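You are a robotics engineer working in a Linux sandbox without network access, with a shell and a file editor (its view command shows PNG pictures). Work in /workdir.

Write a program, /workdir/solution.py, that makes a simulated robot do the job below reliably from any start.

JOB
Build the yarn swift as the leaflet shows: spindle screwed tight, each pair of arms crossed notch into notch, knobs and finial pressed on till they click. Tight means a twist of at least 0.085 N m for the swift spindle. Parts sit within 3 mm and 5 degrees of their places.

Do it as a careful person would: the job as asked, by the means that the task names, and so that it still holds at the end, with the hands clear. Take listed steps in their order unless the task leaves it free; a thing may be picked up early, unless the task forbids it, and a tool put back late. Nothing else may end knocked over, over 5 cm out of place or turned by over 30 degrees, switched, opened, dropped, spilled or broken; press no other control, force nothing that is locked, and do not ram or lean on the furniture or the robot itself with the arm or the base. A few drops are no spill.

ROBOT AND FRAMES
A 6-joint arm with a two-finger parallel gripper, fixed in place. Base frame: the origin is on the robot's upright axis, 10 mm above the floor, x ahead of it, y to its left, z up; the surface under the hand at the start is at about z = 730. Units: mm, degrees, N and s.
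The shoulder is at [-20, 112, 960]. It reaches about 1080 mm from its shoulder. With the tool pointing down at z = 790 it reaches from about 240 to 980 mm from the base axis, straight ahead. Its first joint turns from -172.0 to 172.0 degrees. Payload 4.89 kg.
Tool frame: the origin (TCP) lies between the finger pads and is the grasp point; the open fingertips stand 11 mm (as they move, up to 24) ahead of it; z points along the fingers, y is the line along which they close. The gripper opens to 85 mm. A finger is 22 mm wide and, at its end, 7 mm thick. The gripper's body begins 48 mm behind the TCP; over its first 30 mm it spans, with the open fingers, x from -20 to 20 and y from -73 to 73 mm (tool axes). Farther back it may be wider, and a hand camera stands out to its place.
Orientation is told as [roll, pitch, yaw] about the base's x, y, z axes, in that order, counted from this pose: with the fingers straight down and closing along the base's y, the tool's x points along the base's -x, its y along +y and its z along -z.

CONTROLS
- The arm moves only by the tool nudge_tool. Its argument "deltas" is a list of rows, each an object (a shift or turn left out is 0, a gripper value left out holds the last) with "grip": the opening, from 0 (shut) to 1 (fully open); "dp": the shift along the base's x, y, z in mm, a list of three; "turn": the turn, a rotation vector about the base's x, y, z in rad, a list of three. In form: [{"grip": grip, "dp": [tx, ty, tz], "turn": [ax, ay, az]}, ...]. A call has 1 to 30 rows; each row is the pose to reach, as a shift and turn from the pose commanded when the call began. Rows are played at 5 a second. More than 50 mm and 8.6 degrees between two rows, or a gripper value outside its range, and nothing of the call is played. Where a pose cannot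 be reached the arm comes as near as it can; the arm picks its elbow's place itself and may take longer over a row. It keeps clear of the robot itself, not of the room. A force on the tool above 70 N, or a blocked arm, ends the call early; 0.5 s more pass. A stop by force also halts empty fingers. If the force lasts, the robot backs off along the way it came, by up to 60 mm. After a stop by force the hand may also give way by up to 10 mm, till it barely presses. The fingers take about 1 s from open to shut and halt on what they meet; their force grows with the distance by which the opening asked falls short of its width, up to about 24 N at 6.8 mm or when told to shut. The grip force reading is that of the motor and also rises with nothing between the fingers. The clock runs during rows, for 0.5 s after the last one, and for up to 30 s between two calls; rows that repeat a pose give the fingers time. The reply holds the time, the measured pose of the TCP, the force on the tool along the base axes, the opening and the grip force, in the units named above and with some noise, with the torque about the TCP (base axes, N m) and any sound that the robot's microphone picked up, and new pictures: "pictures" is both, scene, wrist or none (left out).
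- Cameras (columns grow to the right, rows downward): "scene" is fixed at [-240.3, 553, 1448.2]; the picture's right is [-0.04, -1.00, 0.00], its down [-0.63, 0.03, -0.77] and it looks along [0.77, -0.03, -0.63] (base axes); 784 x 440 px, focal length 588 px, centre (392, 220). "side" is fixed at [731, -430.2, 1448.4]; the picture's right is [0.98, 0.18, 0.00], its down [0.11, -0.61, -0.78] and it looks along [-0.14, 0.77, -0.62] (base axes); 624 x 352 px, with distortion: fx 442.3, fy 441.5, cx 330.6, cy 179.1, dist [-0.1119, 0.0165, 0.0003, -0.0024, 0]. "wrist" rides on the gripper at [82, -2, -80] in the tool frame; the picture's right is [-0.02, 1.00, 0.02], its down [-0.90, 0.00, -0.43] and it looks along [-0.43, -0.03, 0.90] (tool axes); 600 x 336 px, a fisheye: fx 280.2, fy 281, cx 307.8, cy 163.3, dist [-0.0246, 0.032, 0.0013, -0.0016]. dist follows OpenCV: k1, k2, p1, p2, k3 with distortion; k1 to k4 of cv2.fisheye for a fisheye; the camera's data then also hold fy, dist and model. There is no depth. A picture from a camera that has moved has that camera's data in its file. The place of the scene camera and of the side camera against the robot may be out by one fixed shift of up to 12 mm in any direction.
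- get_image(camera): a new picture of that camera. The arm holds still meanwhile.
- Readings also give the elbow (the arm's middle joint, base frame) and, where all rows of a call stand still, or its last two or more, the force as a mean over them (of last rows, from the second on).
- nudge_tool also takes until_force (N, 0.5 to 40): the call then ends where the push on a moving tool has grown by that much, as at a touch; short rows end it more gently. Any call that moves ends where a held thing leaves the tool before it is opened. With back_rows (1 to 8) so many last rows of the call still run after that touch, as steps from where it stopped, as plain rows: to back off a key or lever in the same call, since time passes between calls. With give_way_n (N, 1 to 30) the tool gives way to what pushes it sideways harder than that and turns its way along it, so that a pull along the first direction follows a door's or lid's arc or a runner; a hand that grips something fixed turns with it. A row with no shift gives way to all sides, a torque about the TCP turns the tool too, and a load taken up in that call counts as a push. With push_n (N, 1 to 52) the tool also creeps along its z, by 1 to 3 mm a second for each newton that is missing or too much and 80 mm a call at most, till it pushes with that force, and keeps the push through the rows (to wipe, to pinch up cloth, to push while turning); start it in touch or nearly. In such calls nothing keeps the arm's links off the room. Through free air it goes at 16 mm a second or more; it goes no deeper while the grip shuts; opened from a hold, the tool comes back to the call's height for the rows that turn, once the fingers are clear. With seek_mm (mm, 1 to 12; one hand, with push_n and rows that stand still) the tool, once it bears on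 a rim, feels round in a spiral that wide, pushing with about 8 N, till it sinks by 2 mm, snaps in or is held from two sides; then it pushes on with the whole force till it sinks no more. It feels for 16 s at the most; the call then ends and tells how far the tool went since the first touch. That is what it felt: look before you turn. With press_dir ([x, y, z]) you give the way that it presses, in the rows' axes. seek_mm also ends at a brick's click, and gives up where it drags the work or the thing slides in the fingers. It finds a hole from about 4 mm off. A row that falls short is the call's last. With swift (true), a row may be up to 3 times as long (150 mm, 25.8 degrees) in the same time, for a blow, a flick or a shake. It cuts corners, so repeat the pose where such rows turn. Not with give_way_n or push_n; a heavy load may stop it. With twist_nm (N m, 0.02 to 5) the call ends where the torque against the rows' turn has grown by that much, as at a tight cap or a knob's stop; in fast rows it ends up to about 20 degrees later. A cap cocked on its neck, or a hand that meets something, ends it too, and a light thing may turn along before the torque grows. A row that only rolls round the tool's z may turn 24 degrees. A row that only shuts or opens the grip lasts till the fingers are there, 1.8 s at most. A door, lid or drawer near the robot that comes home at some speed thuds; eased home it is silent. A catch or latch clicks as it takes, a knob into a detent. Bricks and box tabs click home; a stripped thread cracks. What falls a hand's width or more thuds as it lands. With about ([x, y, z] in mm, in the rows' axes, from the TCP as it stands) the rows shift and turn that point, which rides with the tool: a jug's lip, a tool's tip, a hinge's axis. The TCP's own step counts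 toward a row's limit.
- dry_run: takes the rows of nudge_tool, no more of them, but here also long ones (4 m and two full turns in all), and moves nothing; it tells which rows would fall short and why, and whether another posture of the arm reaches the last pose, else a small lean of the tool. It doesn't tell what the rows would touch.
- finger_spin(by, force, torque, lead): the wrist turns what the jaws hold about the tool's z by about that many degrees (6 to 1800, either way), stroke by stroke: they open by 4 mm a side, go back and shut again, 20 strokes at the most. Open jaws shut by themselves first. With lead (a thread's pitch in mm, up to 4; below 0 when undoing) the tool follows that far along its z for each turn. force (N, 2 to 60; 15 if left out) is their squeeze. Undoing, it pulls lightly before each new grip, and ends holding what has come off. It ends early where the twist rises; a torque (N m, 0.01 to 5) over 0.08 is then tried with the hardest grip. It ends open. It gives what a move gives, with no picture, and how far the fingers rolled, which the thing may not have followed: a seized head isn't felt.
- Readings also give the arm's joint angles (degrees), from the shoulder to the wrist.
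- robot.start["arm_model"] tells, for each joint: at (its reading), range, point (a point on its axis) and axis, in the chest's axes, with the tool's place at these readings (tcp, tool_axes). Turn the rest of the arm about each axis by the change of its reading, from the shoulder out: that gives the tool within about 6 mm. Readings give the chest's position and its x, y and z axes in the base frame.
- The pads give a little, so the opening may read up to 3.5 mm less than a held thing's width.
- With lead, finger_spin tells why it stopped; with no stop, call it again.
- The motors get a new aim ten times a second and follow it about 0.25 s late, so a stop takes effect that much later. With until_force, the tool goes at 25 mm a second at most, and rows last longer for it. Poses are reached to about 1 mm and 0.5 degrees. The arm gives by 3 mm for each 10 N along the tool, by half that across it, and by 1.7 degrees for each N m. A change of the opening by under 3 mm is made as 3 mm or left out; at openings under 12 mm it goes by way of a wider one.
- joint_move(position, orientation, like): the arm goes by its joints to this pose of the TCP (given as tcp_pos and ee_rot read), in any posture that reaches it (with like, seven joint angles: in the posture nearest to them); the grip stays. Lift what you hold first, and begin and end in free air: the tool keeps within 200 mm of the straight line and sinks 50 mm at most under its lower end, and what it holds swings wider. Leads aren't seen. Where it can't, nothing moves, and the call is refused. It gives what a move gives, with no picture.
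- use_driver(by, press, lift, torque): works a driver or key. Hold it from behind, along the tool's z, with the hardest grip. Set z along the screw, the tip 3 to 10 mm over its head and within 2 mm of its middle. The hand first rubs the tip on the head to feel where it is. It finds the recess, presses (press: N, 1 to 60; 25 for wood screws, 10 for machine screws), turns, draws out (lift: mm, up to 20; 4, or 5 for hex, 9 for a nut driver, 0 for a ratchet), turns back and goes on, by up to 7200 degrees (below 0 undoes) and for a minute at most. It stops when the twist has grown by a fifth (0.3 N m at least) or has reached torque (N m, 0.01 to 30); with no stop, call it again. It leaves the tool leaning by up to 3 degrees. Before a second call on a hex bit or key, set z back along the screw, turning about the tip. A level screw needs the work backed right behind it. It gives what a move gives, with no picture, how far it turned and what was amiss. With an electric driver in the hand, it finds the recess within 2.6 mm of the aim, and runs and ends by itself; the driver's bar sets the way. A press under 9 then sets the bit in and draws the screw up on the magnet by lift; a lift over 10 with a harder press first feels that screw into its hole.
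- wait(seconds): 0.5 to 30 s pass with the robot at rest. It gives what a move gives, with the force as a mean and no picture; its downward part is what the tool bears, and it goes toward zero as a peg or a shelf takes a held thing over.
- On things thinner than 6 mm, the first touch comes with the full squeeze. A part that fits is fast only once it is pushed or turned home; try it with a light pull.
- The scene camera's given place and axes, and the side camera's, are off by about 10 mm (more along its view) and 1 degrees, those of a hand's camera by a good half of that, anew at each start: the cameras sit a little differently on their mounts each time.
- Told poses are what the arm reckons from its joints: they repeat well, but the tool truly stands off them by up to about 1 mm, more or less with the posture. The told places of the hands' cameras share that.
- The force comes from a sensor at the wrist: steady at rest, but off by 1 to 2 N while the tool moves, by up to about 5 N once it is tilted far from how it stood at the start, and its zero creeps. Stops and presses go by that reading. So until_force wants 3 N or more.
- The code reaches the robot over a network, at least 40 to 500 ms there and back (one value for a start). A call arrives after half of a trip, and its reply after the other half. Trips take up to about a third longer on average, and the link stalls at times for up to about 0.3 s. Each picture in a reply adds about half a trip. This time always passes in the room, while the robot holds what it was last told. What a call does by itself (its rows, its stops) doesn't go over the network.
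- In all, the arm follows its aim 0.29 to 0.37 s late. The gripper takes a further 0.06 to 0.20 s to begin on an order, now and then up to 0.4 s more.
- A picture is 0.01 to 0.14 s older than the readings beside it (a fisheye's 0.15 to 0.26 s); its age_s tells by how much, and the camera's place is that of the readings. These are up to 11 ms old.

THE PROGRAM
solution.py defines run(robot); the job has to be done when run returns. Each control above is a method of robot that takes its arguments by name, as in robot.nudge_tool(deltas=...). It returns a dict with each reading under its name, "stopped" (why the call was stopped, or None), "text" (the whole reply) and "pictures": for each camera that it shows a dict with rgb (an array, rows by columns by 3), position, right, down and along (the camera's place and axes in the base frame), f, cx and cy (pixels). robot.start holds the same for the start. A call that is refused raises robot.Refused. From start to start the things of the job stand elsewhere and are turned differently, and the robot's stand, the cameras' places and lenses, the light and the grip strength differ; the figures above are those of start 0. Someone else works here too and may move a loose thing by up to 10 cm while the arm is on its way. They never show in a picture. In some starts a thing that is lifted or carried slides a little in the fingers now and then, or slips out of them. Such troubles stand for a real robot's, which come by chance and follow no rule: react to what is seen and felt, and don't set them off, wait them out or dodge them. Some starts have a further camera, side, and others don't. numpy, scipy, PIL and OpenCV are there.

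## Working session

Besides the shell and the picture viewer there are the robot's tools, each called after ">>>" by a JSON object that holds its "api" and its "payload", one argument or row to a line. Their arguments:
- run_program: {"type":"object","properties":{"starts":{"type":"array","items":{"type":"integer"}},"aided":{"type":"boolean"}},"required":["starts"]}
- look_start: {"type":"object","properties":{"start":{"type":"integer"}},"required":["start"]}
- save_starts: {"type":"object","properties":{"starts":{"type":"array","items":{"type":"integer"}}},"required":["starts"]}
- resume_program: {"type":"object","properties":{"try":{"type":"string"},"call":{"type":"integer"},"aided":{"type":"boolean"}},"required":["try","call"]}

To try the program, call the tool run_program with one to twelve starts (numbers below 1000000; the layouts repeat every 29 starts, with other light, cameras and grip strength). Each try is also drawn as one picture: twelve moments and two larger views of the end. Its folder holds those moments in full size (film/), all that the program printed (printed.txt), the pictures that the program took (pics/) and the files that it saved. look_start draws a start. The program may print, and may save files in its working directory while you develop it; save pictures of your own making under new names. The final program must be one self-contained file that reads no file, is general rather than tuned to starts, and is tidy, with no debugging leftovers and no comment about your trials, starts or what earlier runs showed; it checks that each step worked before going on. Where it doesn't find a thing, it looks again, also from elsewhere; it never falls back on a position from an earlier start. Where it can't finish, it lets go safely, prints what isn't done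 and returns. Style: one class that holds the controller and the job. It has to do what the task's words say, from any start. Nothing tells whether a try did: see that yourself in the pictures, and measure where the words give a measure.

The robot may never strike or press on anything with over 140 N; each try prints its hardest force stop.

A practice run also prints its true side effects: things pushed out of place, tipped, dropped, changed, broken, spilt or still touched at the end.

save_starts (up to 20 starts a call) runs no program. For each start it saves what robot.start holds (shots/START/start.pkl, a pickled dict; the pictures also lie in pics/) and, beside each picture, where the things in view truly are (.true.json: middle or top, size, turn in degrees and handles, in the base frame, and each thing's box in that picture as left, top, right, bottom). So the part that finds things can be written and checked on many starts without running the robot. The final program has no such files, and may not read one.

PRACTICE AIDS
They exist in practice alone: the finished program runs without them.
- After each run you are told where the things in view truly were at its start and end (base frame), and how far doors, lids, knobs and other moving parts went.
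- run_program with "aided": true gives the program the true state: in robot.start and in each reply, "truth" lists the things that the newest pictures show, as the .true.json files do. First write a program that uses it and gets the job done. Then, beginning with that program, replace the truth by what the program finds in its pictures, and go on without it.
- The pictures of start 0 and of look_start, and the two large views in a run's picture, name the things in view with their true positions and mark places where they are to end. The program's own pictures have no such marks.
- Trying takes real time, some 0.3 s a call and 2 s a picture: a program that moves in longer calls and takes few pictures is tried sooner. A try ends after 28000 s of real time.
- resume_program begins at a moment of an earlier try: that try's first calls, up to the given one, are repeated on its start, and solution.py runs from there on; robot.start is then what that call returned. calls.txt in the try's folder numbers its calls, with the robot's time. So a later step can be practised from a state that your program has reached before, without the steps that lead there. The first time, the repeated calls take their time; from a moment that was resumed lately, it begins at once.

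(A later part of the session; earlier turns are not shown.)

```bash
cd /workdir && cat src/a_head.py src/d_motion.py src/g_plan.py
```

```text
"""Builds the yarn swift from the parts that lie on the table.

Lengths are in mm, forces in N, and angles in degrees unless they belong to a rotation vector.
"""
import itertools
import re
from functools import lru_cache, partial
from types import SimpleNamespace as Record

import cv2
import numpy as np
from scipy import fft, ndimage
from scipy.spatial.transform import Rotation

X, Y, UP = np.eye(3)
TOOL_DOWN = np.diag([-1.0, 1.0, -1.0])

# Round parts at scale 1, as (radius, height) from the underside round to the top.
PROFILES = {
    "foot": [(0, 0), (79.6, 0), (79.6, 21), (58, 32), (4, 33), (4, 45.5), (3, 46.7), (0, 46.7)],
    "spindle": [(0, 15), (4.2, 15), (4.2, 0), (18.6, 0), (18.6, 14), (15.6, 14), (15.6, 30),
                (6.9, 30), (6.9, 195.5), (4.2, 200.4), (0, 200.4)],
    "ring": [(7.6, 0), (24.9, 0), (24.9, 8), (7.6, 8)],
    "collar": [(7.6, 0), (16.9, 0), (16.9, 12), (7.6, 12)],
    "sleeve": [(7.7, 0), (13.4, 0), (13.4, 100), (7.7, 100)],
    "stave": [(0, 0), (2.5, 0), (4.4, 4), (4.4, 15), (7.4, 15), (7.4, 115), (4.4, 115),
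              (4.4, 140), (2.2, 145.3), (0, 145.3)],
    "knob": [(0, 14), (5, 14), (5, 0), (9.3, 0), (9.3, 16), (5, 21), (0, 21)],
    "finial": [(0, 14), (7, 14), (7, 0), (14, 0), (14, 21), (3, 38), (0, 38)],
}
ARM = Record(half=139.6, side=13.9, high=18.0, notch=15.0, bore=7.7, hole=5.0, reach=121.8)
RACK = Record(half=114.6, side=25.0, high=19.8)
LEAFLET = Record(half=211.0, side=150.0, high=1.0, lean=59.0)
BOXES = {"arm": ARM, "rack": RACK, "leaflet": LEAFLET}

# The ways a thing can rest on the table, as a turn from its upright pose; the usual ones first.
RESTS = {
    "foot": [(X, 0)],
    "rack": [(X, 0)],
    "arm": [(X, 0), (X, 180), (X, 90)],
    "spindle": [(Y, 93.8), (X, 0)],
    "sleeve": [(X, 0), (Y, 90)],
    "stave": [(Y, 90)],
    "ring": [(X, 0)],
    "collar": [(X, 0), (Y, 90)],
    "knob": [(X, 0), (Y, 90), (X, 180), (Y, 130.7)],
    "finial": [(Y, 90), (X, 0), (Y, 122.9)],
}
# Where parts stand along the rack, and how high: collar and finial are stacked on it as a prop.
RACKED = {"stave": ((-90, -30, 30, 90), 4.7), "collar": ((-90, 90), 19.8), "finial": ((-90, 90), 31.8)}
PROP_REACH = 131.0
COUNTS = {kind: 4 if kind in ("arm", "stave", "knob") else 1 for kind in RESTS}

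# Round parts: the width that is held, the fingertips' height on it as it stands, and their heights as it lies.
HOLDS = {"spindle": (13.8, 160, 50, 75, 100), "sleeve": (26.4, 81, 42, 70, 18), "stave": (14.8, 90, 62, 90, 30),
         "ring": (49.4, 1.6, 1.6), "collar": (34, 1.6, 1.6), "knob": (18.6, 2.2, 2.2), "finial": (28, 2, 2)}

# The leaflet's steps. A part's underside ends at the height "seat" over the table, after it has
# gone over or into something at the height "entry"; "quarter" counts the ends of the cross.
STEPS = [Record(kind=kind, seat=seat, entry=entry, quarter=quarter, label=label)
         for kind, seat, entry, quarters, label in (
             ("spindle", 35.2, 46.7, [0], "spindle screwed tight"),
             ("ring", 65.2, 235.6, [0], "bearing ring"),
             ("arm", 73.2, 235.6, [0, 1], "lower arm"),
             ("sleeve", 91.2, 235.6, [0], "sleeve"),
             ("stave", 76.2, 91.2, [0, 2, 1, 3], "stave"),
             ("arm", 191.2, 235.6, [0, 1], "upper arm"),
             ("knob", 209.9, 221.5, [0, 2, 1, 3], "knob"),
             ("collar", 209.2, 235.6, [0], "collar"),
             ("finial", 223.0, 235.6, [0], "finial pressed on"))
         for quarter in quarters]
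THREAD = Record(length=8.0, lead=1.25, torque=0.125)
PRESS = Record(force=45.0, sink=8.5)

# How far a fit may stray from its first guess: three shifts and three turns.
FLAT = (20, 20, 0.5, 0.2, 0.2, 20)
LOOSE = (20, 20, 8, 10, 10, 20)
SEATED = (1, 1, 0.5, 1, 1, 5)

# Brightness and two colour differences from red, green and blue.
OPPONENT = np.array([[1 / 3, 1.7, 0.7], [1 / 3, -1.7, 0.7], [1 / 3, 0, -1.4]], np.float32)
# A part's tint: the first of two colour channels exceeds the second by at least this factor.
TINTS = {"knob": (0, 1, 1.7), "collar": (2, 0, 1.0), "ring": (0, 2, 1.5), "finial": (0, 2, 1.5),
         "sleeve": (0, 2, 1.3), "stave": (0, 2, 1.3)}

# The arm: where its first joint stands, and the sizes of its links.
LINKS = Record(base=np.array([60.0, 0.0, 960.0]), upper=425.0, fore=392.0,
               aside=134.0, wrist=100.0, hand=242.0, radius=49.0)
FULL_OPENING = 85.0
PLAN_STEP = 2.0
TABLE_HEIGHT = 740.0
GIVE = 0.3
CRUISE = 120.0
CEILING = 1200.0
TRAVEL_MARGIN = 18.0
RELEASE = 12.0
PLAY = 5.0
NOTHING = np.inf, None
Setback = RuntimeError


class YarnSwift:
    """Drives the robot, keeps track of the things on the table, and builds the swift."""

    def __init__(self, robot):
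        self.robot = robot
        self.names = itertools.count()
        self.things = []
        self.held = None
        self.sounds = []
        self.fast = set()
        self.rack_home = None
        self.view = None
        self.mount = pose(np.zeros(3), np.eye(3))
        self.calibrated = False
        self.scale, self.table, self.top = 1.0, TABLE_HEIGHT, None
        self.cross_yaw = self.roomy_yaw = 0.0
        self.setbacks = 0
        scene = robot.start["pictures"]["scene"]
        eye, sight = np.array(scene["position"]), np.array(scene["along"])
        self.facing = bearing(eye + sight * (self.table - eye[2]) / sight[2])
        self.read(robot.start)
        self.aim = self.tool

    # Moving: "aim" is the pose that was commanded, "tool" the one that was measured.

    def read(self, reply):
        axes = Rotation.from_euler("xyz", reply["ee_rot"], degrees=True).as_matrix() @ TOOL_DOWN
        self.tool = pose(reply["tcp_pos"], axes)
        self.opening = float(reply["width"])
        self.force = np.array(reply.get("mean force", reply["contact_force"]), float)
        self.sounds += re.findall("snap|pop", str(reply.get("heard")))
        return reply["stopped"]

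    def play(self, poses, opening=None, touch=None):
        """Runs through poses, one to a row. True if that ended at a touch of the given force."""
        for first in range(0, len(poses), 30):
            part = poses[first:first + 30]
            rows = [{"dp": (to.p - self.aim.p).tolist(), "turn": twist_of(to.R @ self.aim.R.T).tolist()}
                    for to in part]
            if opening is not None:
                rows[0]["grip"] = float(min(opening / FULL_OPENING, 1))
            guard = {"until_force": touch} if touch else {}
            stopped = self.read(self.robot.nudge_tool(deltas=rows, **guard))
            if stopped and touch and "as was asked" in stopped:
                way = unit(part[-1].p - self.aim.p)
                reached = self.tool.p - GIVE * self.force
                last = min([self.aim] + part, key=lambda to: np.linalg.norm(to.p - reached))
                self.aim = shifted(last, way * (way @ (reached - last.p)))
                return True
            if stopped:
                self.read(self.robot.wait(seconds=0.5))
                self.aim = self.tool
                raise Setback(stopped)
            self.aim = part[-1]
        return False

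    def glide(self, to, step=12, touch=None):
        return self.play(straight(self.aim, to, step) + [to], touch=touch)

    def rise(self, height, step=12):
        self.glide(shifted(self.aim, height * UP), step)

    def grip(self, opening):
        self.play([self.aim], opening)

    def settle(self, to):
        """In free air, takes out what the tool stands off the pose that it was sent to."""
        for _ in range(3):
            shift, rotation = self.tool.p - self.aim.p, twist_of(self.tool.R @ self.aim.R.T)
            if np.linalg.norm(shift) < 1.2 and np.linalg.norm(rotation) < 0.016:
                self.aim = pose(self.aim.p + shift / 4, twist(rotation / 4) @ self.aim.R)
                return
            self.read(self.robot.wait(seconds=0.5))
            self.aim = self.tool
            if np.linalg.norm(to.p - self.tool.p) > 15:
                raise Setback("the arm fell short of its aim")
            self.glide(to, 5)

    def travel(self, to, opening=None):
        """Goes to a pose through free air."""
        stations = self.route(to, max(self.opening, opening or 0))
        poses = []
        for a, b in zip(stations, stations[1:]):
            poses += curve(a, b, 30, 7)
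            poses += poses[-1:] * 2
        self.play(poses, opening)
        self.settle(to)
        self.check_hold()

    def in_hand(self, tool=None):
        """The held thing in the base frame; self.held has its pose in the tool's frame."""
        return moved(self.held, compose(tool or self.tool, self.held))

    def tool_for(self, place):
        return compose(place, inverse(self.held))

    def check_hold(self):
        if self.held and self.opening < self.held.width / 2:
            raise Setback(f"the {self.held.kind} has left the fingers")

    # Planning: poses and paths are checked against points on the things' surfaces.

    def headroom(self, tool, opening, load=None):
        """How far the hand, and what it carries, stay over the table."""
        low = tool.p[2] + (hand_corners(opening) @ tool.R[2]).min()
        if load:
            low = min(low, lowest(moved(load, compose(tool, load))))
        return low - self.table

    def clearance(self, tool, opening, cloud, load=None):
        """How far the robot, and what it carries, stay off a cloud; less for links, which feel no touch."""
        arm = posture(tool)
        if arm.slack < -0.05 or self.off_table(arm.limbs[0][0]):
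            return -np.inf
        gap = hand_gap(tool, opening, cloud)
        for a, b in arm.limbs:
            bottom = min(a[2], b[2])
            offsets = cloud.compress(cloud[2] > bottom - LINKS.radius - 2 * max(gap, 0), 1) - a[:, None]
            offsets -= np.outer(b - a, np.clip((b - a) @ offsets / ((b - a) @ (b - a)), 0, 1))
            nearest = np.linalg.norm(offsets, axis=0).min(initial=bottom - self.table)
            gap = min(gap, 0.6 * (nearest - LINKS.radius))
        return min(gap, gap_to(moved(load, compose(tool, load)), cloud)) if load else gap

    def off_table(self, point):
        """Whether a point is near the table's far edges, where walls may stand."""
        if self.top is None or apart(point, LINKS.base) < 520:
            return False
        return self.inset(point) < 90 and self.inset((point + LINKS.base) / 2) > 0

    def inset(self, point):
        return cv2.pointPolygonTest(np.float32(self.top), (float(point[0]), float(point[1])), True)

    def tightness(self, poses, opening, cloud):
        """A cost for how closely the hand passes things; infinite if it would touch them."""
        gap = np.inf
        for tool in poses:
            gap = min(gap, self.clearance(tool, opening, cloud))
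            if gap < 0.7:
                return np.inf
        return max(0, 9 - gap) ** 2 / 40

    def route(self, to, opening, care=1.0):
        """Stations from here to a pose: up, over the low things and round the tall ones, and down."""
        cloud = cloud_of(self.things)
        ends = [Record(tool=tool, at=station(tool), free={},
                       gap=np.clip(self.clearance(tool, opening, cloud, self.held) - 1, -3, 5 * care ** 2))
                for tool in (self.aim, to)]

        def margin(tool):
            ways = [apart(tool.p, end.tool.p) + 60 * np.linalg.norm(tool.R - end.tool.R) for end in ends]
            return min(care * TRAVEL_MARGIN, *(end.gap + care * way / 8 for end, way in zip(ends, ways)))

        def clear(a, b):
            return all(self.clearance(tool, opening, cloud, self.held) > margin(tool)
                       and self.headroom(tool, opening, self.held) > margin(tool)
                       for tool in curve(a, b, 14, 6))

        def judge(vias):
            for end, via in zip(ends, vias):
                if tuple(via) not in end.free:
                    end.free[tuple(via)] = clear(end.at, via)
                if not end.free[tuple(via)]:
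                    return NOTHING
            return (0, [ends[0].at, *vias, ends[1].at]) if clear(*vias) else NOTHING

        def length(*stations):
            return sum(span(a, b)[0] for a, b in zip(stations, stations[1:]))

        if apart(self.aim.p, to.p) < 30 and clear(ends[0].at, ends[1].at):
            return [ends[0].at, ends[1].at]
        for end in ends:
            least = max(0, CRUISE - self.headroom(end.tool, opening, self.held))
            end.vias = [end.at + [aside, -inward, least + up, aside, 0, 0]
                        for up in (0, 50, 110, 180, 260) for inward, aside in
                        ((0, 0), (50, 0), (120, 0), (220, 0), (340, 0), (60, 9), (60, -9))]
        options = [(length(ends[0].at, *vias, ends[1].at) + length(*vias) / 100, vias)
                   for vias in itertools.product(ends[0].vias, ends[1].vias)]
        stations = cheapest(options, judge)[1] or wander(ends[0].at, ends[1].at, clear)
        if stations is None and care < 1:
            raise Setback("the hand has no free path")
        return stations or self.route(to, opening, 0.4)

    def pick_plan(self, thing, grasp, rise, cloud):
        """The cost of taking a thing with a grasp, and the poses and the opening for it."""
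        def judge(option):
            twin, tool, opening, way = option
            lifted = shifted(tool, rise * UP)
            hover = shifted(lifted, way * 50)
            if min(self.headroom(tool, width) for width in (opening, grasp.width)) < 1.0:
                return NOTHING
            poses = [tool] + straight(tool, lifted, 14) + straight(lifted, hover, 14)
            cost = self.tightness(poses, opening, cloud)
            load = None if thing.kind == "rack" else moved(twin, inverse(grasp))
            gaps = [self.clearance(q, grasp.width, cloud, load) for q in poses[-4:] if cost < np.inf]
            if min(gaps, default=-1) < 0:
                return NOTHING
            cost += max(0, 8 - gaps[-1]) / 2
            return cost, Record(thing=twin, grasp=grasp, lifted=lifted, hover=hover, opening=opening)

        options = []
        for twin in twins(thing):
            tool = compose(twin, grasp)
            cost = strain(tool)
            ways = [(0, UP), (0.1, -tool.R[:, 2]), (0.5, unit(UP - 2 * unit(tool.R[:, 2] * [1, 1, 0])))]
            options += [(cost + more + further, (twin, tool, grasp.width + 2 * gap, way))
                        for more, gap in ((0, 9), (0.4, 4.5), (1.2, 2))
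                        for further, way in (ways if lean(tool) > 20 else ways[:1])]
        return cheapest(options, judge)

    def place_plan(self, places, rise, cloud, grasp):
        """The cost of lowering a thing by a height on to one of its places, and that place."""
        def judge(place):
            tool = compose(place, grasp)
            if self.headroom(tool, grasp.width) < (-1.5 if self.held else 0.5):
                return NOTHING
            poses = [tool] + straight(tool, shifted(tool, rise * UP), 16)[::-1]
            return self.tightness(poses, grasp.width + RELEASE, cloud), place

        for place in places:
            beneath = (cloud[2] < lowest(place) + 1) & (apart(cloud.T, place.p) < extent(place) + 35)
            cloud = cloud.compress(~beneath, 1)
        options = [(max(strain(shifted(compose(twin, grasp), height * UP)) for height in (0, rise)), twin)
                   for place in places for twin in twins(place)]
        return cheapest(options, judge)

    def placing_cost(self, place, rise, things):
        """The cost of the best way to set a thing on a place among other things."""
        return cheapest(grasps(place), partial(self.place_plan, [place], rise, cloud_of(things)))[0]

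    def transfer_plan(self, thing, places=(), rise=0, more=()):
        """The cost and the plan of the best way to take a thing, and to set it on one of its places."""
        cloud, lift = cloud_of(self.others(thing, more)), self.lift_for(thing)

        def judge(grasp):
            if hand_gap(compose(thing, grasp), grasp.width + 16, cloud_of([thing])) < 5:
                return NOTHING
            cost, plan = self.pick_plan(thing, grasp, lift, cloud)
            if plan and places:
                further, plan.place = self.place_plan(places, rise, cloud, grasp)
                cost += further
            return cost, plan

        return cheapest(grasps(thing), judge)

    def shove_plan(self, thing):
        """The cost and the corners of a path on which the shut fingers push a thing to where it can be taken."""
        cloud, own = cloud_of(self.others(thing)), cloud_of([thing])
        tilts = [np.eye(3)] + [turn(turn(UP, bearing(thing.p) + toward) @ X, degrees)
                               for toward in range(0, 360, 30) for degrees in (18, 32, 46)]

        def judge_tool(way, tool):
            while hand_gap(tool, 0, own) < 6:
                tool = shifted(tool, -3 * way)
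            back, end = -60 * tool.R[:, 2], shifted(tool, 56 * way)
            path = [shifted(tool, back), tool, end, shifted(end, back)]
            poses = [to for a, b in zip(path, path[1:]) for to in straight(a, b, 12)]
            if hand_gap(path[0], 0, own) < 6:
                return NOTHING
            return max(map(strain, path)) + self.tightness(poses, 0, cloud), path

        def judge(way):
            tools = [pose(middle(thing) - fingertip(0) * axes[:, 2], axes)
                     for tilt in tilts for yaw in range(0, 360, 90)
                     for axes in [tilt @ tool_axes(heading(way) + yaw)]]
            tools = [(strain(tool) + lean(tool) / 50, shifted(tool, (2.5 - self.headroom(tool, 0)) * UP))
                     for tool in tools if self.headroom(tool, 0) > -10]
            cost, path = cheapest(tools, partial(judge_tool, way))
            return (cost + min(20, self.transfer_plan(shifted(thing, 50 * way))[0]), path) if path else NOTHING

        ways = []
        for way in (turn(UP, heading(thing.R[:, 2] + thing.R[:, 0]) + yaw) @ X for yaw in range(0, 360, 45)):
            gap = min(gap_to(shifted(thing, far * way), cloud) for far in (12, 25, 37, 50))
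            if self.inset(middle(thing) + 50 * way) > min(90, self.inset(middle(thing))):
                ways.append((3 * max(-gap, 0), way))
        return cheapest(ways, judge)

    def free_spots(self, thing):
        """Places on the table with room for a thing and for the hand, the handiest first."""
        cloud, foot = cloud_of(self.others(thing)), self.all_of("foot")
        rated = []
        for aside, radius in itertools.product(range(-40, 41, 4), range(510, 780, 35)):
            spot = polar(self.facing + aside, radius, self.table)
            wrist = posture(pose(spot, tool_axes(bearing(spot)))).limbs[1]
            room = min(apart(cloud.T, spot).min(), self.inset(spot) - 60,
                       *(apart(f.p, [spot, *wrist]).min() - ARM.half * self.scale - 20 for f in foot))
            if room > 40:
                cramped = max(0, extent(thing) + 70 - room)
                rated.append((8 * cramped + apart(spot, middle(thing)) + abs(radius - 620), spot))
        return [spot for _, spot in sorted(rated, key=lambda pair: pair[0])]

    def vantage(self, thing, distance, taken):
        """A tool pose that shows a thing well, from another side than the views taken."""
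        point, cloud = middle(thing), cloud_of(self.things)
        camera = compose(inverse(self.view.tool), self.view)
        opening = self.opening if self.held else FULL_OPENING

        def judge(tool):
            if min(self.clearance(tool, opening, cloud, self.held),
                   self.headroom(tool, opening, self.held) - 30) < 25:
                return NOTHING
            hiding = self.others(thing, [self.in_hand(tool)] if self.held else [])
            return 3 * (1 - self.outline(thing, moved(self.view, compose(tool, camera)), hiding).share), tool

        options = []
        for farther, slant, yaw in itertools.product((0, 60, 130), (14, 30, 48), range(-180, 180, 30)):
            axes = tool_axes(bearing(point) + yaw, 14 - slant)
            sight = axes @ turn(Y, -14) @ UP
            tool = pose(point - (distance + farther) * sight - axes @ camera.p, axes)
            alike = sum(max(0, 1 - angle(sight, point - view.p) / 45) for view in taken)
            way = np.linalg.norm(tool.p - self.aim.p) / 1500 + np.linalg.norm(tool.R - self.aim.R) / 12
            options.append((strain(tool) + farther / 150 + abs(slant - 34) / 60 + 2 * alike + way, tool))
        return cheapest(options, judge)[1]

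    def look(self, thing, count=2, distance=200):
        """Views of a thing from several sides."""
        views = []
        for _ in range(count):
            tool = self.vantage(thing, distance, views)
            if tool is None:
                raise Setback(f"the {thing.kind} can't be looked at")
            self.travel(tool, None if self.held else FULL_OPENING)
            views.append(self.snap())
        return views
```

```bash
cd /workdir && cat mk.py debug.py t5.py exp_turn.py lg.sh ed.py
```

```text
import glob,sys,re,pickle
src=''.join(open(f).read() for f in sorted(glob.glob('/workdir/src/[a-z]_*.py')))
if sys.argv[1:2]==['final']:
    src=re.sub(r'(?m)^ *self\.log\(.*\n','',src)
else:
    src+=open('/workdir/debug.py').read()
    if len(sys.argv)>2:
        call=int(sys.argv[2]); src+='RESUME=%r\nRESUME_CALL=%d\n'%(pickle.load(open(f'/workdir/runs/{sys.argv[1]}/log.pkl','rb'))[1][call],call)
    else: src+='RESUME=None\n'
open('/workdir/solution.py','w').write(src); compile(src,'solution.py','exec'); print(src.count('\n'),'lines')


# ---- development only ----
import pickle, time, traceback, sys
np.set_printoptions(suppress=True, precision=2, linewidth=200)
def _log(self, *a):
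    _print('[%d]' % self.calls, *[np.round(v, 2) if isinstance(v, (float, np.ndarray, np.floating)) else v for v in a], file=_OUT, flush=True)
_OUT = open('log.txt', 'w'); _print = print
def print(*a): _print(*a); _log(YarnSwift, 'PRINT', *a)
YarnSwift.log = _log; YarnSwift.calls = 0; YarnSwift.now = 0
class _Spy:
    def __init__(s, r):
        s.r = r; s.start = dict(r.start); s.Refused = r.Refused; s.truth = r.start.get('truth')
        if RESUME: s.start['pictures'] = dict(scene=dict(position=[0, 0, 1400], along=[.7, 0, -.7]))
    def __getattr__(s, n):
        def f(**k):
            if YarnSwift.calls > LIMIT: raise KeyError('call limit')
            o = getattr(s.r, n)(**k); YarnSwift.calls += 1; YarnSwift.now = o.get('time', YarnSwift.now)
            if o.get('heard') or (o['stopped'] and 'as was asked' not in o['stopped']): _log(YarnSwift, '!!', n, o.get('heard'), o['stopped'] or '')
            if o.get('truth'): s.truth = o['truth']
            return o
        return f
def _wrap(name, before=None, after=None):
    f = getattr(YarnSwift, name)
    def g(self, *a, **k):
        if before: before(self, *a)
        r = f(self, *a, **k)
        if after: after(self, r, *a)
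        return r
    setattr(YarnSwift, name, g)
_LOG = []; _STATES = {}; LIMIT = 1100
def _state(self): return pickle.dumps({k: v for k, v in vars(self).items() if k not in ('robot', 'view', 'names') and not callable(v)})
def _snapped(self, v):
    c = dict(v.lens); c.pop('rgb')
    _LOG.append(dict(c=c, call=self.calls, truth=self.robot.truth, state=_state(self)))
def _begin(self, step):
    _STATES[self.calls] = _state(self); self.log('=== STEP', STEPS.index(step), step.label, 'cpu', round(time.process_time()))
def _desc(t): return '%s(%d,%d,%.1f)%.2f' % (t.kind[:3], *middle(t), getattr(t, 'score', 0))
def _mark(name):
    def f(self):
        _STATES[self.calls] = _state(self); self.log('=== STEP', name, 'cpu', round(time.process_time()))
    _wrap(name, before=f)
_mark('press_knobs'); _mark('clear_prop')
_wrap('snap', after=_snapped); _wrap('build', before=_begin)
_wrap('explore', after=lambda s, r: s.log('scale %.4f' % s.scale, s.table, s.mount.p, np.degrees(twist_of(s.mount.R)), 'missing', [k for k in RESTS if s.missing(k)], 'foot', s.foot().p, round(apart(s.foot().p, LINKS.base)), ' '.join('%s%.2f' % (t.kind[:2], t.score) for t in s.things)))
_wrap('close_on', before=lambda s, p: s.log('pick', _desc(p.thing), 'lean', round(lean(p.hover)), 'grasp', p.grasp.p, 'gap', (p.opening - p.grasp.width) / 2))
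_wrap('hunt', before=lambda s, k: s.log('HUNT', k))
_wrap('look_closer', before=lambda s, d: any(map(s.missing, RESTS)) and s.log('closer', [k for k in RESTS if s.missing(k)], [_desc(t) for t in d if s.missing(t.kind)][:4]))
def _upd0(s, *a): s._names = {t.name: t for t in s.things}
def _upd1(s, r, *a):
    now = {t.name: t for t in s.things}; old = vars(s).pop('_names', now)
    gone = [_desc(t) for n, t in old.items() if n not in now]; new = [_desc(t) for n, t in now.items() if n not in old or np.linalg.norm(middle(t) - middle(old[n])) > 2.5]
    if gone or new: s.log('UPDATE gone', gone, 'new', new)
_wrap('update', _upd0, _upd1)
def _slid(s, r):
    t = s.in_hand(); c = [q for q in s.robot.truth or [] if t.kind in q['name'].split()[-1] and np.linalg.norm(q['centre'] - middle(t)) < 60]
    if c: s.log('  TRUE', r, c[0]['centre'] - middle(t), c[0]['tilt'], round(angle(t.R[:, 2], UP)))
    elif r: s.log('  SLID')
_wrap('has_slid', after=_slid)
def _gauged(s, r, *a):
    c = [q for q in s.robot.truth or [] if 'spindle' in q['name']]
    if c and s.built(): s.log('  axis err', s.axis()[:2] - c[0]['centre'][:2], s.axis()[2] - s.table)
_wrap('gauge', after=_gauged)
DROPS = {}; ONLY_EXPLORE = 0
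_travel = YarnSwift.travel; _picks = {}; _rng = np.random.default_rng()
def _picked(s, r, p):
    k = p.thing.kind; _picks[k] = _picks.get(k, 0) + 1; _picks['drop'] = _picks[k] in DROPS.get(k, ())
_wrap('pick', after=_picked)
def _clumsy(self, to, opening=None):
    if self.held and _picks.pop('drop', 0):
        st = self.route(to, self.opening); poses = [q for a, b in zip(st, st[1:]) for q in curve(a, b, 30, 7)]
        self.play(poses[:_rng.integers(3, 9)]); self.grip(self.opening + 12)
        try: self.grip(0)
        except Setback: pass
        raise Setback('PRACTICE DROP of the %s at %s' % (self.held.kind, self.tool.p))
    return _travel(self, to, opening)
YarnSwift.travel = _clumsy
def run(robot):
    y = YarnSwift(_Spy(robot))
    try:
        if RESUME:
            vars(y).update(pickle.loads(RESUME)); y.names = itertools.count(10 ** 6); YarnSwift.calls = RESUME_CALL
            for t in y.things: t.step = t.step and STEPS[STEPS.index(t.step)]
            if not isinstance(y.fast, set): y.fast = {t.name for t in y.built('spindle')}
            y.sounds = []; y.roomy_yaw = y.roomy_yaw or y.cross_yaw
            y.snap(); y.explore = lambda: None; y.choose_cross_yaw = lambda: y.cross_yaw
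            done = [t.step for t in y.things]; b = y.build; y.build = lambda s: s in done or b(s)
            if len(y.fast) >= 5: y.press_knobs = lambda: None
        if ONLY_EXPLORE:
            y.persist(y.explore); y.cross_yaw = y.roomy_yaw = y.choose_cross_yaw(); _STATES[y.calls] = _state(y); y.snap()
        else: y.run()
    except Exception:
        print(traceback.format_exc()[-900:])
    pickle.dump((_LOG, _STATES), open('log.pkl', 'wb'))
# offline planning rehearsal (no physics, perfect vision)
from t7 import *
def ghost(y,out):
    y.log=lambda *a:0; y.sounds=[]; y.rack_home=None; y.setbacks=0
    if not isinstance(getattr(y,'fast',None),set): y.fast=set()
    y.force=np.zeros(3); y.robot=Record(Refused=KeyError)
    cam=compose(inverse(y.view.tool),y.view)
    def play(poses,opening=None,touch=None):
        y.aim=y.tool=poses[-1]
        if opening is not None: y.opening=opening or y.width
        return False
    def snap():
        v=moved(y.view,compose(y.tool,cam)); v.tool=y.tool; y.view=v; return v
    def rate(t,*a):
        t=moved(t,t); t.score=.8; t.shown=100; return t
    co=y.close_on
    def close_on(p):
        y.width=p.grasp.width
        out.append('%s:%d/%d%s'%(p.thing.kind[:2],lean(p.hover),lean(compose(getattr(p,'place',p.thing),p.grasp)),'' if p.opening-p.grasp.width>17 else 'g%.0f'%((p.opening-p.grasp.width)/2)))
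        t=co(p); y.width=0; return t
    def press(t):
        q=y.hover_over(t,bounds(t.kind)[1,2],0.); out.append('P%d'%lean(q)); y.fast.add(t.name); y.rise(25)
    def descend(place,beyond=1): y.glide(y.tool_for(place)); return 0
    def screw(s,b): y.fast.add(s.name); y.grip(45); y.rise(60)
    sr=y.slide_rack
    def slide_rack(g):
        a=y.the('rack'); sr(g); b=y.the('rack'); out.append('slid%d/%d'%(apart(a.p,b.p),angle(a.R[:,0],b.R[:,0])))
    dr=y.drag
    def drag(poses,follow):
        worst=max(map(strain,poses))
        if worst>1.2: out.append('strain%.1f'%worst)
        dr(poses,follow)
    sh=y.shove
    def shove(t): out.append('SHOVE'); sh(t)
    tc=y.turn_cage
    def turn_cage(d):
        if abs(d)>=3: out.append('T%d'%d)
        tc(d)
    y.width=0; y.turn_cage=turn_cage
    vars(y).update(play=play,snap=snap,rate=rate,fit=rate,update=lambda*a:0,gauge=lambda*a:0,settle=lambda*a:0,has_slid=lambda:False,close_on=close_on,press=press,descend=descend,screw=screw,slide_rack=slide_rack,drag=drag,shove=shove)
def layout(st):
    if isinstance(st,str):
        L,S=pickle.load(open(f'/workdir/runs/{st}/log.pkl','rb')); c=min(S); y=state(st,c); y.view=views(st,c-3,c)[-1]
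        if not os.path.exists(f'/tmp/leaf{st}.pkl'):
            V=views(st,c-51,c); y.setbacks=0; y.things=[t for t in y.things if t.kind!='leaflet']
            for v in V: y.mount_camera(v)
            pickle.dump(y.find_leaflet(y.table_plan(V),y.facing),open(f'/tmp/leaf{st}.pkl','wb'))
        y.things=[t for t in y.things if t.kind!='leaflet']+[pickle.load(open(f'/tmp/leaf{st}.pkl','rb'))]; y.things[-1].name=-1
        if st=='026_start30':
            y.things=[t for t in y.things if t.kind!='finial']; t=pickle.load(open('/tmp/fin30.pkl','rb')); t.name=-5; y.note(t)
        return y
    y=blank(); y.things,y.mount,y.scale,y.table,y.top=pickle.load(open(f'/tmp/all{st}.pkl','rb')); y.calibrated=True; V=load(y,f'009_start{st}'); y.names=itertools.count(10000)
    for t in y.things: t.step=None
    y.facing=bearing(V[2].tool.p); y.view=V[-1]; y.aim=y.tool
    if y.missing('finial'): y.note(y.resting('finial',(Y,90),0,polar(y.facing+35,700,0)))
    return y
if __name__=='__main__':
  for st in sys.argv[1:]:
    y=layout(int(st) if st.isdigit() else st); out=[]; ghost(y,out); t0=time.time()
    y.cross_yaw=y.roomy_yaw=y.choose_cross_yaw(); out.append('r%d yaw %d (%ds)'%(apart(y.foot().p,LINKS.base),y.cross_yaw-bearing(y.foot().p),time.time()-t0))
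    try:
        for s in STEPS:
            if s.kind=='collar':
                out.append('|'); y.press_knobs(); y.clear_prop(); out.append('|')
            y.build(s)
        y.withdraw()
    except Setback as e: out.append('FAIL '+str(e)); topview(y,f'/tmp/fail{st}.png')
    print(st,round(time.time()-t0),*out,flush=True)
def _truth(s, tag):
    s.robot.get_image(camera='scene'); T = s.robot.truth
    c = np.array([q['centre'] for q in T if 'foot' in q['name']][0])
    s.log('TRUTH', tag, 'foot', c[:2], [(q['name'].split()[-1][:3], int(q['centre'][2]), q.get('turn', q.get('yaw')), q['tilt']) for q in T if q['name'].split()[-1] in ('arm', 'spindle', 'foot')],
          [(round(float(wrap(heading(q['centre'] - c) - s.cross_yaw, 90)), 1), int(q['centre'][2])) for q in T if q['name'].endswith('stave')], 'model', s.cross_yaw, s.force)
_wrap('push_round', after=lambda s, r, *a: _truth(s, 'turned'))
_wrap('press', after=lambda s, r, *a: _truth(s, 'pressed'))
YarnSwift.run = lambda s: (_truth(s, 'start'), s.log(s.robot.truth[0]), s.persist(s.press_knobs))
grep -v -E "STEP|descend|inhand|confirm|sighting|\] press|\] spin|axis err" runs/$1/log.txt | sed 's/; the commanded pose is now the measured one//' | cut -c1-${2:-170}
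def _p(f): return '/workdir/'+(f if '.' in f else 'src/'+f+'.py')
def sub(f,a,b):
    f=_p(f); s=open(f).read(); assert s.count(a)==1,(f,a,s.count(a)); open(f,'w').write(s.replace(a,b))
def cut(f,a,b,new):
    f=_p(f); s=open(f).read(); i=s.index(a); j=s.index(b,i) if b else len(s); open(f,'w').write(s[:i]+new+s[j:])
```

```bash
cd /workdir && cat src/e_vision.py src/f_find.py
```

```text
    # Seeing: outlines of the known shapes are laid over the hand camera's pictures.

    def snap(self):
        self.view = self.view_of(self.robot.get_image(camera="wrist")["pictures"]["wrist"])
        return self.view

    def view_of(self, picture):
        axes = np.c_[picture["right"], picture["down"], picture["along"]]
        view = Record(lens=picture, tool=self.tool, opening=self.opening,
                      held=[self.in_hand()] if self.held else [],
                      told=pose(picture["position"], Rotation.from_matrix(axes).as_matrix()),
                      image=picture["rgb"].astype(np.float32) @ OPPONENT)
        self.mount_camera(view)
        return view

    def mount_camera(self, view):
        """Gives a view the camera's corrected pose and the mask of pixels free of the hand."""
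        camera = compose(view.told, self.mount)
        view.p, view.R = camera.p, camera.R
        rows, cols = view.image.shape[:2]
        free = np.zeros((rows, cols), np.uint8)
        cv2.circle(free, (cols // 2, rows // 2), int(0.46 * cols), 1, -1)
        for corners in hand_corners(view.opening)[:5].reshape(-1, 8, 3):
            pixels = project(view, view.tool.p + corners @ view.tool.R.T)
            cv2.fillConvexPoly(free, cv2.convexHull(np.int32(pixels.round())), 0)
        border = np.ones((7, 7) if self.calibrated else (31, 31), np.uint8)
        view.free = np.float32(cv2.erode(free, border))
        view.free[[0, 1, 2, -3, -2, -1]] = 0

    @staticmethod
    def nearest_views(thing, views, count=4, share=0.3):
        points = world(thing, creases(thing.kind)[0][::5])
        showing = [v for v in views if sample(v.free, project(v, points)).mean() > share]
        return sorted(showing, key=lambda v: np.linalg.norm(v.p - middle(thing)))[:count]

    @staticmethod
    def outline(thing, view, others):
        """The points of a thing's contour that a view can show, in the thing's frame."""
        eye = local(thing, view.p)
        points, along, outward = contour(thing.kind, eye)
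        places = world(thing, points)
        shown = ~screened(thing.kind, points, eye)
        whole = shown.sum()
        shown &= sample(view.free, project(view, places)) > 0.99
        sight = middle(thing) - view.p
        for other in others:
            offset = middle(other) - view.p
            miss = offset - sight * np.clip(offset @ sight / (sight @ sight), 0, 1)
            if shown.any() and np.linalg.norm(miss) < extent(other) + extent(thing):
                shown[shown] = ~screened(other.kind, local(other, places[shown]), local(other, view.p))
        return Record(points=points[shown], along=along[shown], outward=outward[shown],
                      share=shown.sum() / max(whole, 1))

    @staticmethod
    def edges(thing, view, outline, reach):
        """For each outline point, the offset in pixels to the picture's edge and its strength."""
        places = world(thing, outline.points)
        pixels = project(view, places)
        slopes = np.stack([project(view, places + 0.1 * e) - pixels for e in np.eye(3)], 1) * 10
        tangent = unit(np.einsum("ni,nij->nj", outline.along @ thing.R.T, slopes))
        normal = tangent[:, ::-1] * [1, -1]
        steps = np.arange(-reach - 1.5, reach + 1.6, 0.5)
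        across = pixels[:, None] + steps[:, None] * normal[:, None]
        left, right = (sample(view.image, across + way * tangent[:, None]) for way in (-0.75, 0.75))
        line = (left + right) / 2
        light = line[:, 2:-2, 0].mean(1, keepdims=True) + 30
        rise = np.linalg.norm(line[:, 4:] + line[:, 3:-1] - line[:, 1:-3] - line[:, :-4], axis=2) / 2 / light
        skew = np.linalg.norm(left - right, axis=2)[:, 2:-2] / light
        steps = steps[2:-2]
        clean = np.maximum(rise - 0.7 * skew, 0)
        clean[:, 1:-1] *= (rise[:, 1:-1] >= rise[:, 2:]) & (rise[:, 1:-1] > rise[:, :-2])
        clean[:, [0, -1]] = 0
        best = np.clip((np.sqrt(clean) * np.exp(-0.5 * (steps / reach) ** 2)).argmax(1), 1, len(steps) - 2)
        each = np.arange(len(best))
        before, peak, after = (rise[each, best + k] for k in (-1, 0, 1))
        fine = np.clip((before - after) / np.minimum(before - 2 * peak + after, -1e-9), -1, 1)
        return Record(places=places, offset=steps[best] + fine / 4,
                      strength=np.clip((clean[each, best] - 0.015) / 0.05, 0, 1),
                      slope=np.einsum("nij,nj->ni", slopes, normal))

    def others(self, thing, more=()):
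        return [t for t in (*self.things, *more) if t.name != thing.name]

    def outlines(self, thing, views):
        pairs = [(view, self.outline(thing, view, self.others(thing, view.held))) for view in views]
        return [(view, outline) for view, outline in pairs if len(outline.points) >= 6]

    def fit(self, guess, views, reaches, give=FLAT, frame=np.eye(3)):
        """A copy of a thing, moved till its outline lies on the pictures' edges."""
        thing = guess
        stray = np.zeros(6)
        basis = np.kron(np.eye(2), frame)
        stiffness = basis @ np.diag(np.r_[give[:3], np.radians(give[3:])] ** -2.0) @ basis.T
        for count, reach in enumerate(reaches):
            if count % 3 == 0:
                outlines = self.outlines(thing, views)
            normal, pull, pivot = stiffness.copy(), -stiffness @ stray, middle(thing)
            for view, outline in outlines:
                found = self.edges(thing, view, outline, reach)
                slope = np.c_[found.slope, np.cross(found.places - pivot, found.slope)]
                weight = 0.2 * found.strength / (1 + (found.offset / (0.3 * reach)) ** 2)
                normal += slope.T @ (slope * weight[:, None])
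                pull += slope.T @ (weight * found.offset)
            step = np.linalg.solve(normal, pull)
            stray += step
            thing = spun(thing, twist(step[3:]), pivot)
            thing.p += step[:3]
        return self.rate(thing, views)

    def rate(self, thing, views):
        """A copy of a thing with its score, the share of its outline that lies on edges."""
        proof = [np.zeros(4)]
        for view, outline in self.outlines(thing, views):
            found = self.edges(thing, view, outline, 2)
            slack = np.maximum(0.9, 0.6 * np.linalg.norm(found.slope, axis=1))
            proof.append(found.strength * np.exp(-(found.offset / slack) ** 2))
        proof = np.concatenate(proof)
        thing = moved(thing, thing)
        thing.score, thing.shown = proof.mean(), len(proof) - 4
        return thing

    def colour(self, thing, views):
        """A thing's red, green and blue, taken just within its outline."""
        values = [np.zeros((1, 3))]
        for view, outline in self.outlines(thing, views):
            within = (outline.points - 3.5 * outline.outward)[outline.outward.any(1)]
            if len(within):
                values.append(sample(view.lens["rgb"], project(view, world(thing, within))))
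        return np.median(np.concatenate(values), axis=0) + 1.0

    def calibrate(self, things, views, reaches):
        """Fits the camera's mount, the table's height and the parts' scale with the things' poses."""
        size = 8 + 6 * len(things)
        for reach in reaches:
            gives = [np.r_[4, 4, 4, np.radians([0.6] * 3), 0.1, 20]]
            for thing in things:
                give = LOOSE if thing.kind in ("spindle", "finial") else (20, 20, 0.02, 0.01, 0.01, 20)
                gives.append(np.r_[give[:3], np.radians(give[3:])])
            normal, pull = np.diag(np.concatenate(gives) ** -2.0), np.zeros(size)
            pull[:6] = -normal[:6, :6] @ np.r_[self.mount.p, twist_of(self.mount.R)]
            anchors = [np.append(middle(thing)[:2], self.table) for thing in things]
            for k, (thing, anchor) in enumerate(zip(things, anchors)):
                index = np.r_[0:8, 8 + 6 * k:14 + 6 * k]
                near = [v for v in views if np.linalg.norm(v.p - anchor) < 470]
                for view, outline in self.outlines(thing, near):
                    found = self.edges(thing, view, outline, reach)
                    g, lever = found.slope, found.places - anchor
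                    slope = np.c_[-g @ view.R, -np.cross(found.places - view.p, g) @ view.R,
                                  (lever * g).sum(1), g[:, 2], g, np.cross(lever, g)]
                    weight = 0.2 * found.strength / (1 + (found.offset / (0.3 * reach)) ** 2)
                    normal[np.ix_(index, index)] += slope.T @ (slope * weight[:, None])
                    pull[index] += slope.T @ (weight * found.offset)
            step = np.linalg.solve(normal, pull)
            self.mount = compose(self.mount, pose(step[:3], twist(step[3:6])))
            self.scale *= 1 + step[6]
            self.table += step[7]
            for thing, anchor, own in zip(things, anchors, step[8:].reshape(-1, 6)):
                thing.p = anchor + (1 + step[6]) * twist(own[3:]) @ (thing.p - anchor) + own[:3] + step[7] * UP
                thing.R, thing.scale = twist(own[3:]) @ thing.R, self.scale
            for view in views:
                self.mount_camera(view)

    # Finding: the pictures are drawn as a plan of the table and searched for each shape.

    def resting(self, kind, rest, yaw, place):
        """A thing that rests on the table with its middle over a place."""
        thing = Record(kind=kind, name=next(self.names), step=None, p=np.zeros(3),
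                       R=turn(UP, yaw) @ turn(*rest), scale=1.0 if kind == "leaflet" else self.scale)
        thing.p = np.append(place[:2] - middle(thing)[:2], self.table - lowest(thing))
        return thing

    @staticmethod
    def plan_of(views, centre, radius):
        ticks = np.arange(-radius, radius, PLAN_STEP)
        return Record(views=views, xs=centre[0] + ticks, ys=centre[1] + ticks, levels={})

    def level(self, plan, height):
        """The plan at a height over the table: its colours, and its edges as doubled angles."""
        height = 6 * round(height / 6)
        if height not in plan.levels:
            shape = len(plan.xs), len(plan.ys)
            edges, colours = np.zeros(shape, np.complex64), np.zeros(shape + (3,), np.float32)
            total = np.full(shape, 1e-3, np.float32)
            for view in plan.views:
                rows = np.flatnonzero(np.abs(plan.xs - view.p[0]) < 440)
                cols = np.flatnonzero(np.abs(plan.ys - view.p[1]) < 440)
                if min(len(rows), len(cols)) < 3:
                    continue
                window = slice(rows[0], rows[-1] + 1), slice(cols[0], cols[-1] + 1)
                points = np.stack(np.broadcast_arrays(plan.xs[rows, None], plan.ys[cols], self.table + height), -1)
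                pixels = project(view, points)
                seamless = cv2.morphologyEx(view.lens["rgb"], cv2.MORPH_CLOSE, np.ones((3, 3), np.uint8))
                seen = sample(cv2.GaussianBlur(np.float32(seamless), (0, 0), 0.6) @ OPPONENT, pixels)
                rise = cv2.Sobel(seen, -1, 0, 1) + 1j * cv2.Sobel(seen, -1, 1, 0)
                doubled = (rise * rise).sum(2) / (4 * (seen[..., 0] + 30)) ** 2
                steep = (view.p[2] - self.table - height) / np.linalg.norm(points - view.p, axis=-1)
                weight = (sample(view.free, pixels) > 0.99) * np.float32(np.maximum(steep, 0)) ** 10
                edges[window] += weight * doubled / (np.abs(doubled) + 0.08 ** 2)
                colours[window] += weight[..., None] * seen
                total[window] += weight
            plan.levels[height] = Record(edges=edges / total, colours=colours / total[..., None])
        return plan.levels[height]

    def unclaimed(self, plan):
        """The cells of a plan that lie on the table and that no known thing covers."""
        free = np.zeros((len(plan.xs), len(plan.ys)), np.uint8)

        def fill(points, value):
            cells = (points[:, 1::-1] - [plan.ys[0], plan.xs[0]]) / PLAN_STEP
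            cv2.fillConvexPoly(free, cv2.convexHull(np.int32(cells.round())), value)

        fill(self.top, 1)
        for thing in self.things:
            points = world(thing, skin(thing.kind))
            if thing.kind == "leaflet":
                fill(np.r_[points, points + 500 * thing.R[:, 1]], 0)
            elif lowest(thing) < self.table + 25:
                fill(points, 0)
        return cv2.erode(free, np.ones((3, 3), np.uint8))

    @staticmethod
    def matches(plan, field, points, values, yaws, order, count):
        """The best (match, yaw, place) of a pattern of points in a plan's field.

        The pattern's values turn along with it, by the given multiple of its yaw.
        """
        shape = [fft.next_fast_len(n + int(np.abs(points).max() / PLAN_STEP)) for n in field.shape]
        spectrum = fft.fft2(np.complex64(field), shape)
        best, best_yaw = np.full(field.shape, -np.inf), np.zeros(field.shape)
        for yaw in yaws:
            cells = np.round(-points @ turn(UP, yaw)[:2, :2].T / PLAN_STEP).astype(int)
            pattern = np.zeros(shape, np.complex64)
            np.add.at(pattern, tuple(cells.T), np.conj(values * np.exp(1j * order * np.radians(yaw))))
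            match = fft.ifft2(spectrum * fft.fft2(pattern)).real[:field.shape[0], :field.shape[1]]
            best_yaw[match > best] = yaw
            best = np.maximum(best, match)
        peaks = np.argwhere(best == ndimage.maximum_filter(best, 9))
        peaks = peaks[np.argsort(-best[tuple(peaks.T)])[:count]]
        return [(best[i, j] / len(points), best_yaw[i, j], np.array([plan.xs[i], plan.ys[j]])) for i, j in peaks]

    def guesses(self, plan, kind, rest, count):
        """Likely poses of a thing that rests in the given way."""
        model = self.resting(kind, rest, 0, np.zeros(2))
        eye = local(model, np.array([0.1, 0.1, 2500]))
        points, along, _ = contour(kind, eye)
        shown = ~screened(kind, points, eye)
        points, along = world(model, points[shown]), along[shown] @ model.R.T
        height = np.median(points[:, 2])
        level = np.abs(points[:, 2] - height) < 12
        points, along = points[level], along[level]
        field = self.level(plan, height - self.table).edges * self.unclaimed(plan)
        span = 180 if kind in ("arm", "rack", "sleeve") else 360
        yaws = [0] if kind in PROFILES and upright(model) else np.arange(0, span, min(20, 380 / extent(model)))
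        field = ndimage.gaussian_filter(field, 1.0 if extent(model) > 60 else 0.4)
        values = (along[:, 1] - 1j * along[:, 0]) ** 2
        found = self.matches(plan, field, points[:, :2], values, yaws, 2, count)
        return [self.resting(kind, rest, yaw, place) for match, yaw, place in found if match > 0.08]

    def find_top(self, plan):
        """The corners of the table top, which is the widest field of one hue."""
        colours = self.level(plan, 0).colours
        hues = colours[..., 1:] / (colours[..., :1] + 1)
        quarter = len(hues) // 4
        usual = np.median(hues[quarter:-quarter, quarter:-quarter], axis=(0, 1))
        alike = np.linalg.norm(hues - usual, axis=-1) < 0.3 * np.linalg.norm(usual)
        fields, _ = ndimage.label(ndimage.binary_opening(alike, iterations=8))
        cells = np.argwhere(fields == 1 + np.bincount(fields.ravel())[1:].argmax())
        return cv2.convexHull(np.int32(cells))[:, 0] * PLAN_STEP + [plan.xs[0], plan.ys[0]]

    def find_leaflet(self, plan, facing):
        """The leaflet stands where a long straight edge parts the table from a paler field."""
        colours = self.level(plan, 0).colours
        warmth = colours[..., 2] / (colours[..., 0] + 1)
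        seen = (colours[..., 0] > 5) & ndimage.binary_erosion(self.unclaimed(plan), iterations=10)
        pale = np.clip(np.median(warmth[seen]) - warmth, 0, 0.4) * seen
        along = np.arange(-LEAFLET.half - 60, LEAFLET.half + 60, 4)
        points = np.array([(x, y) for x in (-20, -8, 8, 20) for y in along])
        within = (points[:, 0] > 0) & (np.abs(points[:, 1]) < LEAFLET.half)
        found = []
        yaws = facing + np.arange(-50, 50, 1.5)
        for _, yaw, place in self.matches(plan, pale, points, within - within.mean(), yaws, 0, 4):
            place = place + turn(UP, yaw)[:2, 0] * LEAFLET.side * np.cos(np.radians(LEAFLET.lean))
            guess = self.resting("leaflet", (X, LEAFLET.lean), yaw - 90, place)
            views = self.nearest_views(guess, plan.views, 5, 0.15)
            guess = self.fit(guess, views, (8, 6, 4))
            slid = [self.rate(shifted(guess, way * guess.R[:, 0]), views)
                    for way in range(-360, 360, 3)]
            found.append(self.fit(best_of(slid), views, (4, 3, 2)))
        rough = best_of(found)
        views = self.nearest_views(rough, plan.views, 8, 0.15)
        found = []
        for growth, way in itertools.product(np.arange(-0.12, 0.14, 0.025), (-1, 0, 1)):
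            guess = shifted(rough, growth * rough.R @ [way * LEAFLET.half, LEAFLET.side, 0])
            guess.scale += growth
            found.append(self.fit(guess, views, (6, 4, 3, 2)))
        if refuted(best_of(found)) and self.setbacks < 2:
            raise Setback("the leaflet was not found")
        return best_of(found)

    def find_foot(self, plan):
        """Finds the foot, which tells the parts' scale and the table's height."""
        found = []
        for self.scale in (0.92, 0.97, 1.02, 1.07):
            found += [self.fit(guess, self.nearest_views(guess, plan.views), (8, 6, 4, 3, 2), (20, 20, 20, 0.1, 0.1, 1))
                      for guess in self.guesses(plan, "foot", (X, 0), 2)]
        foot = best_of(found)
        self.scale, self.table = foot.scale, foot.p[2]
        return foot

    def examine(self, guess, views):
        """The best fit of a loose thing, tried also the other way round."""
        centre = middle(guess)
        starts = [guess]
        if guess.kind == "arm":
            starts.append(spun(guess, turn(guess.R[:, 0], 180), centre))
        elif guess.kind == "stave" and not upright(guess):
            starts.append(spun(guess, turn(UP, 180), centre))
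        elif guess.kind in ("knob", "finial") and not upright(guess):
            starts += [moved(guess, self.resting(guess.kind, rest, heading(guess.R[:, 2]) + yaw, centre))
                       for rest in RESTS[guess.kind] if rest[0] is Y for yaw in (-25, 25, 180)]
        elif guess.kind == "spindle" and not upright(guess):
            side = unit(np.cross(UP, guess.R[:, 2]))
            starts += [shifted(guess, way * side) for way in (-7, -4, -2, 2, 4, 7)]
        best = best_of(self.fit(start, views, (6, 5, 4, 3, 2, 2)) for start in starts)
        if best.score > 0.2 and extent(best) > 50 and best.kind not in ("foot", "rack"):
            propped = self.fit(best, views, (5, 4, 3, 2, 2, 2), LOOSE)
            if propped.score > best.score + 0.06 and lowest(propped) > self.table - 2:
                return propped
        return best

    def scrutinise(self, guess, views):
        """The best fit of a small thing with a faint outline, tried in all the ways that it can rest."""
        best = self.rate(guess, views)
        for step in (9, 5):
            spots = [middle(best) + [x, y, 0] for x, y in itertools.product((-step, 0, step), repeat=2)]
            starts = [self.resting(guess.kind, rest, yaw, spot) for spot in spots for rest in RESTS[guess.kind]
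                      for yaw in (range(0, 360, 30) if rest[0] is Y else [0])]
            best = best_of(self.fit(start, views, (5, 4, 3, 2, 2)) for start in [best] + starts)
        best.faint = True
        return best

    def plausible(self, thing, views):
        """Whether a fit has its part's tint and takes no other thing's room."""
        first, second, factor = TINTS.get(thing.kind, (0, 0, 0))
        colour = self.colour(thing, views)
        points = world(thing, skin(thing.kind))
        return thing.shown > 30 and colour[first] > factor * colour[second] and not any(
            inside(other.kind, local(other, points), -0.5).mean() > 0.3 for other in self.others(thing))

    def attested(self, thing, views):
        """Whether a fit is good, and two views each bear it out."""
        alone = [self.rate(thing, [view]) for view in views]
        return certain(thing) and sum(one.shown > 15 and one.score > 0.28 for one in alone) > 1

    def all_of(self, kind):
        return [thing for thing in self.things if thing.kind == kind]

    def built(self, kind=None):
        return [thing for thing in self.things if thing.step and kind in (None, thing.kind)]

    def loose(self, kind):
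        return [thing for thing in self.all_of(kind) if not thing.step]

    def missing(self, kind):
        return COUNTS[kind] - len(self.all_of(kind)) - bool(self.held and self.held.kind == kind)

    def note(self, thing):
        self.things = self.others(thing) + [thing]

    def search(self, plan, kinds=tuple(RESTS)):
        """Adds the missing things that a plan shows, and returns the doubtful finds."""
        doubtful = []
        for kind in filter(self.missing, kinds):
            guesses = self.racked(kind) if kind in RACKED else []
            for rest in RESTS[kind]:
                guesses += self.guesses(plan, kind, rest, self.missing(kind) + min(10, 2 * len(plan.views)))
            found = [self.examine(guess, self.nearest_views(guess, plan.views)) for guess in guesses]
            for thing in sorted(found, key=merit, reverse=True):
                views = self.nearest_views(thing, plan.views)
                if not (self.missing(kind) and thing.score > 0.22 and self.plausible(thing, views)):
                    continue
                if self.attested(thing, views):
                    self.note(thing)
                elif all(other.kind != kind or apart(middle(other), middle(thing)) > 25 for other in doubtful):
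                    doubtful.append(thing)
        return doubtful

    def racked(self, kind):
        """Parts as they would stand in or on the rack."""
        spots, height = RACKED[kind]
        return [shifted(self.resting(kind, (X, 0), 0, world(rack, spot * X)), height * self.scale * UP)
                for rack in self.all_of("rack") for spot in spots]
```

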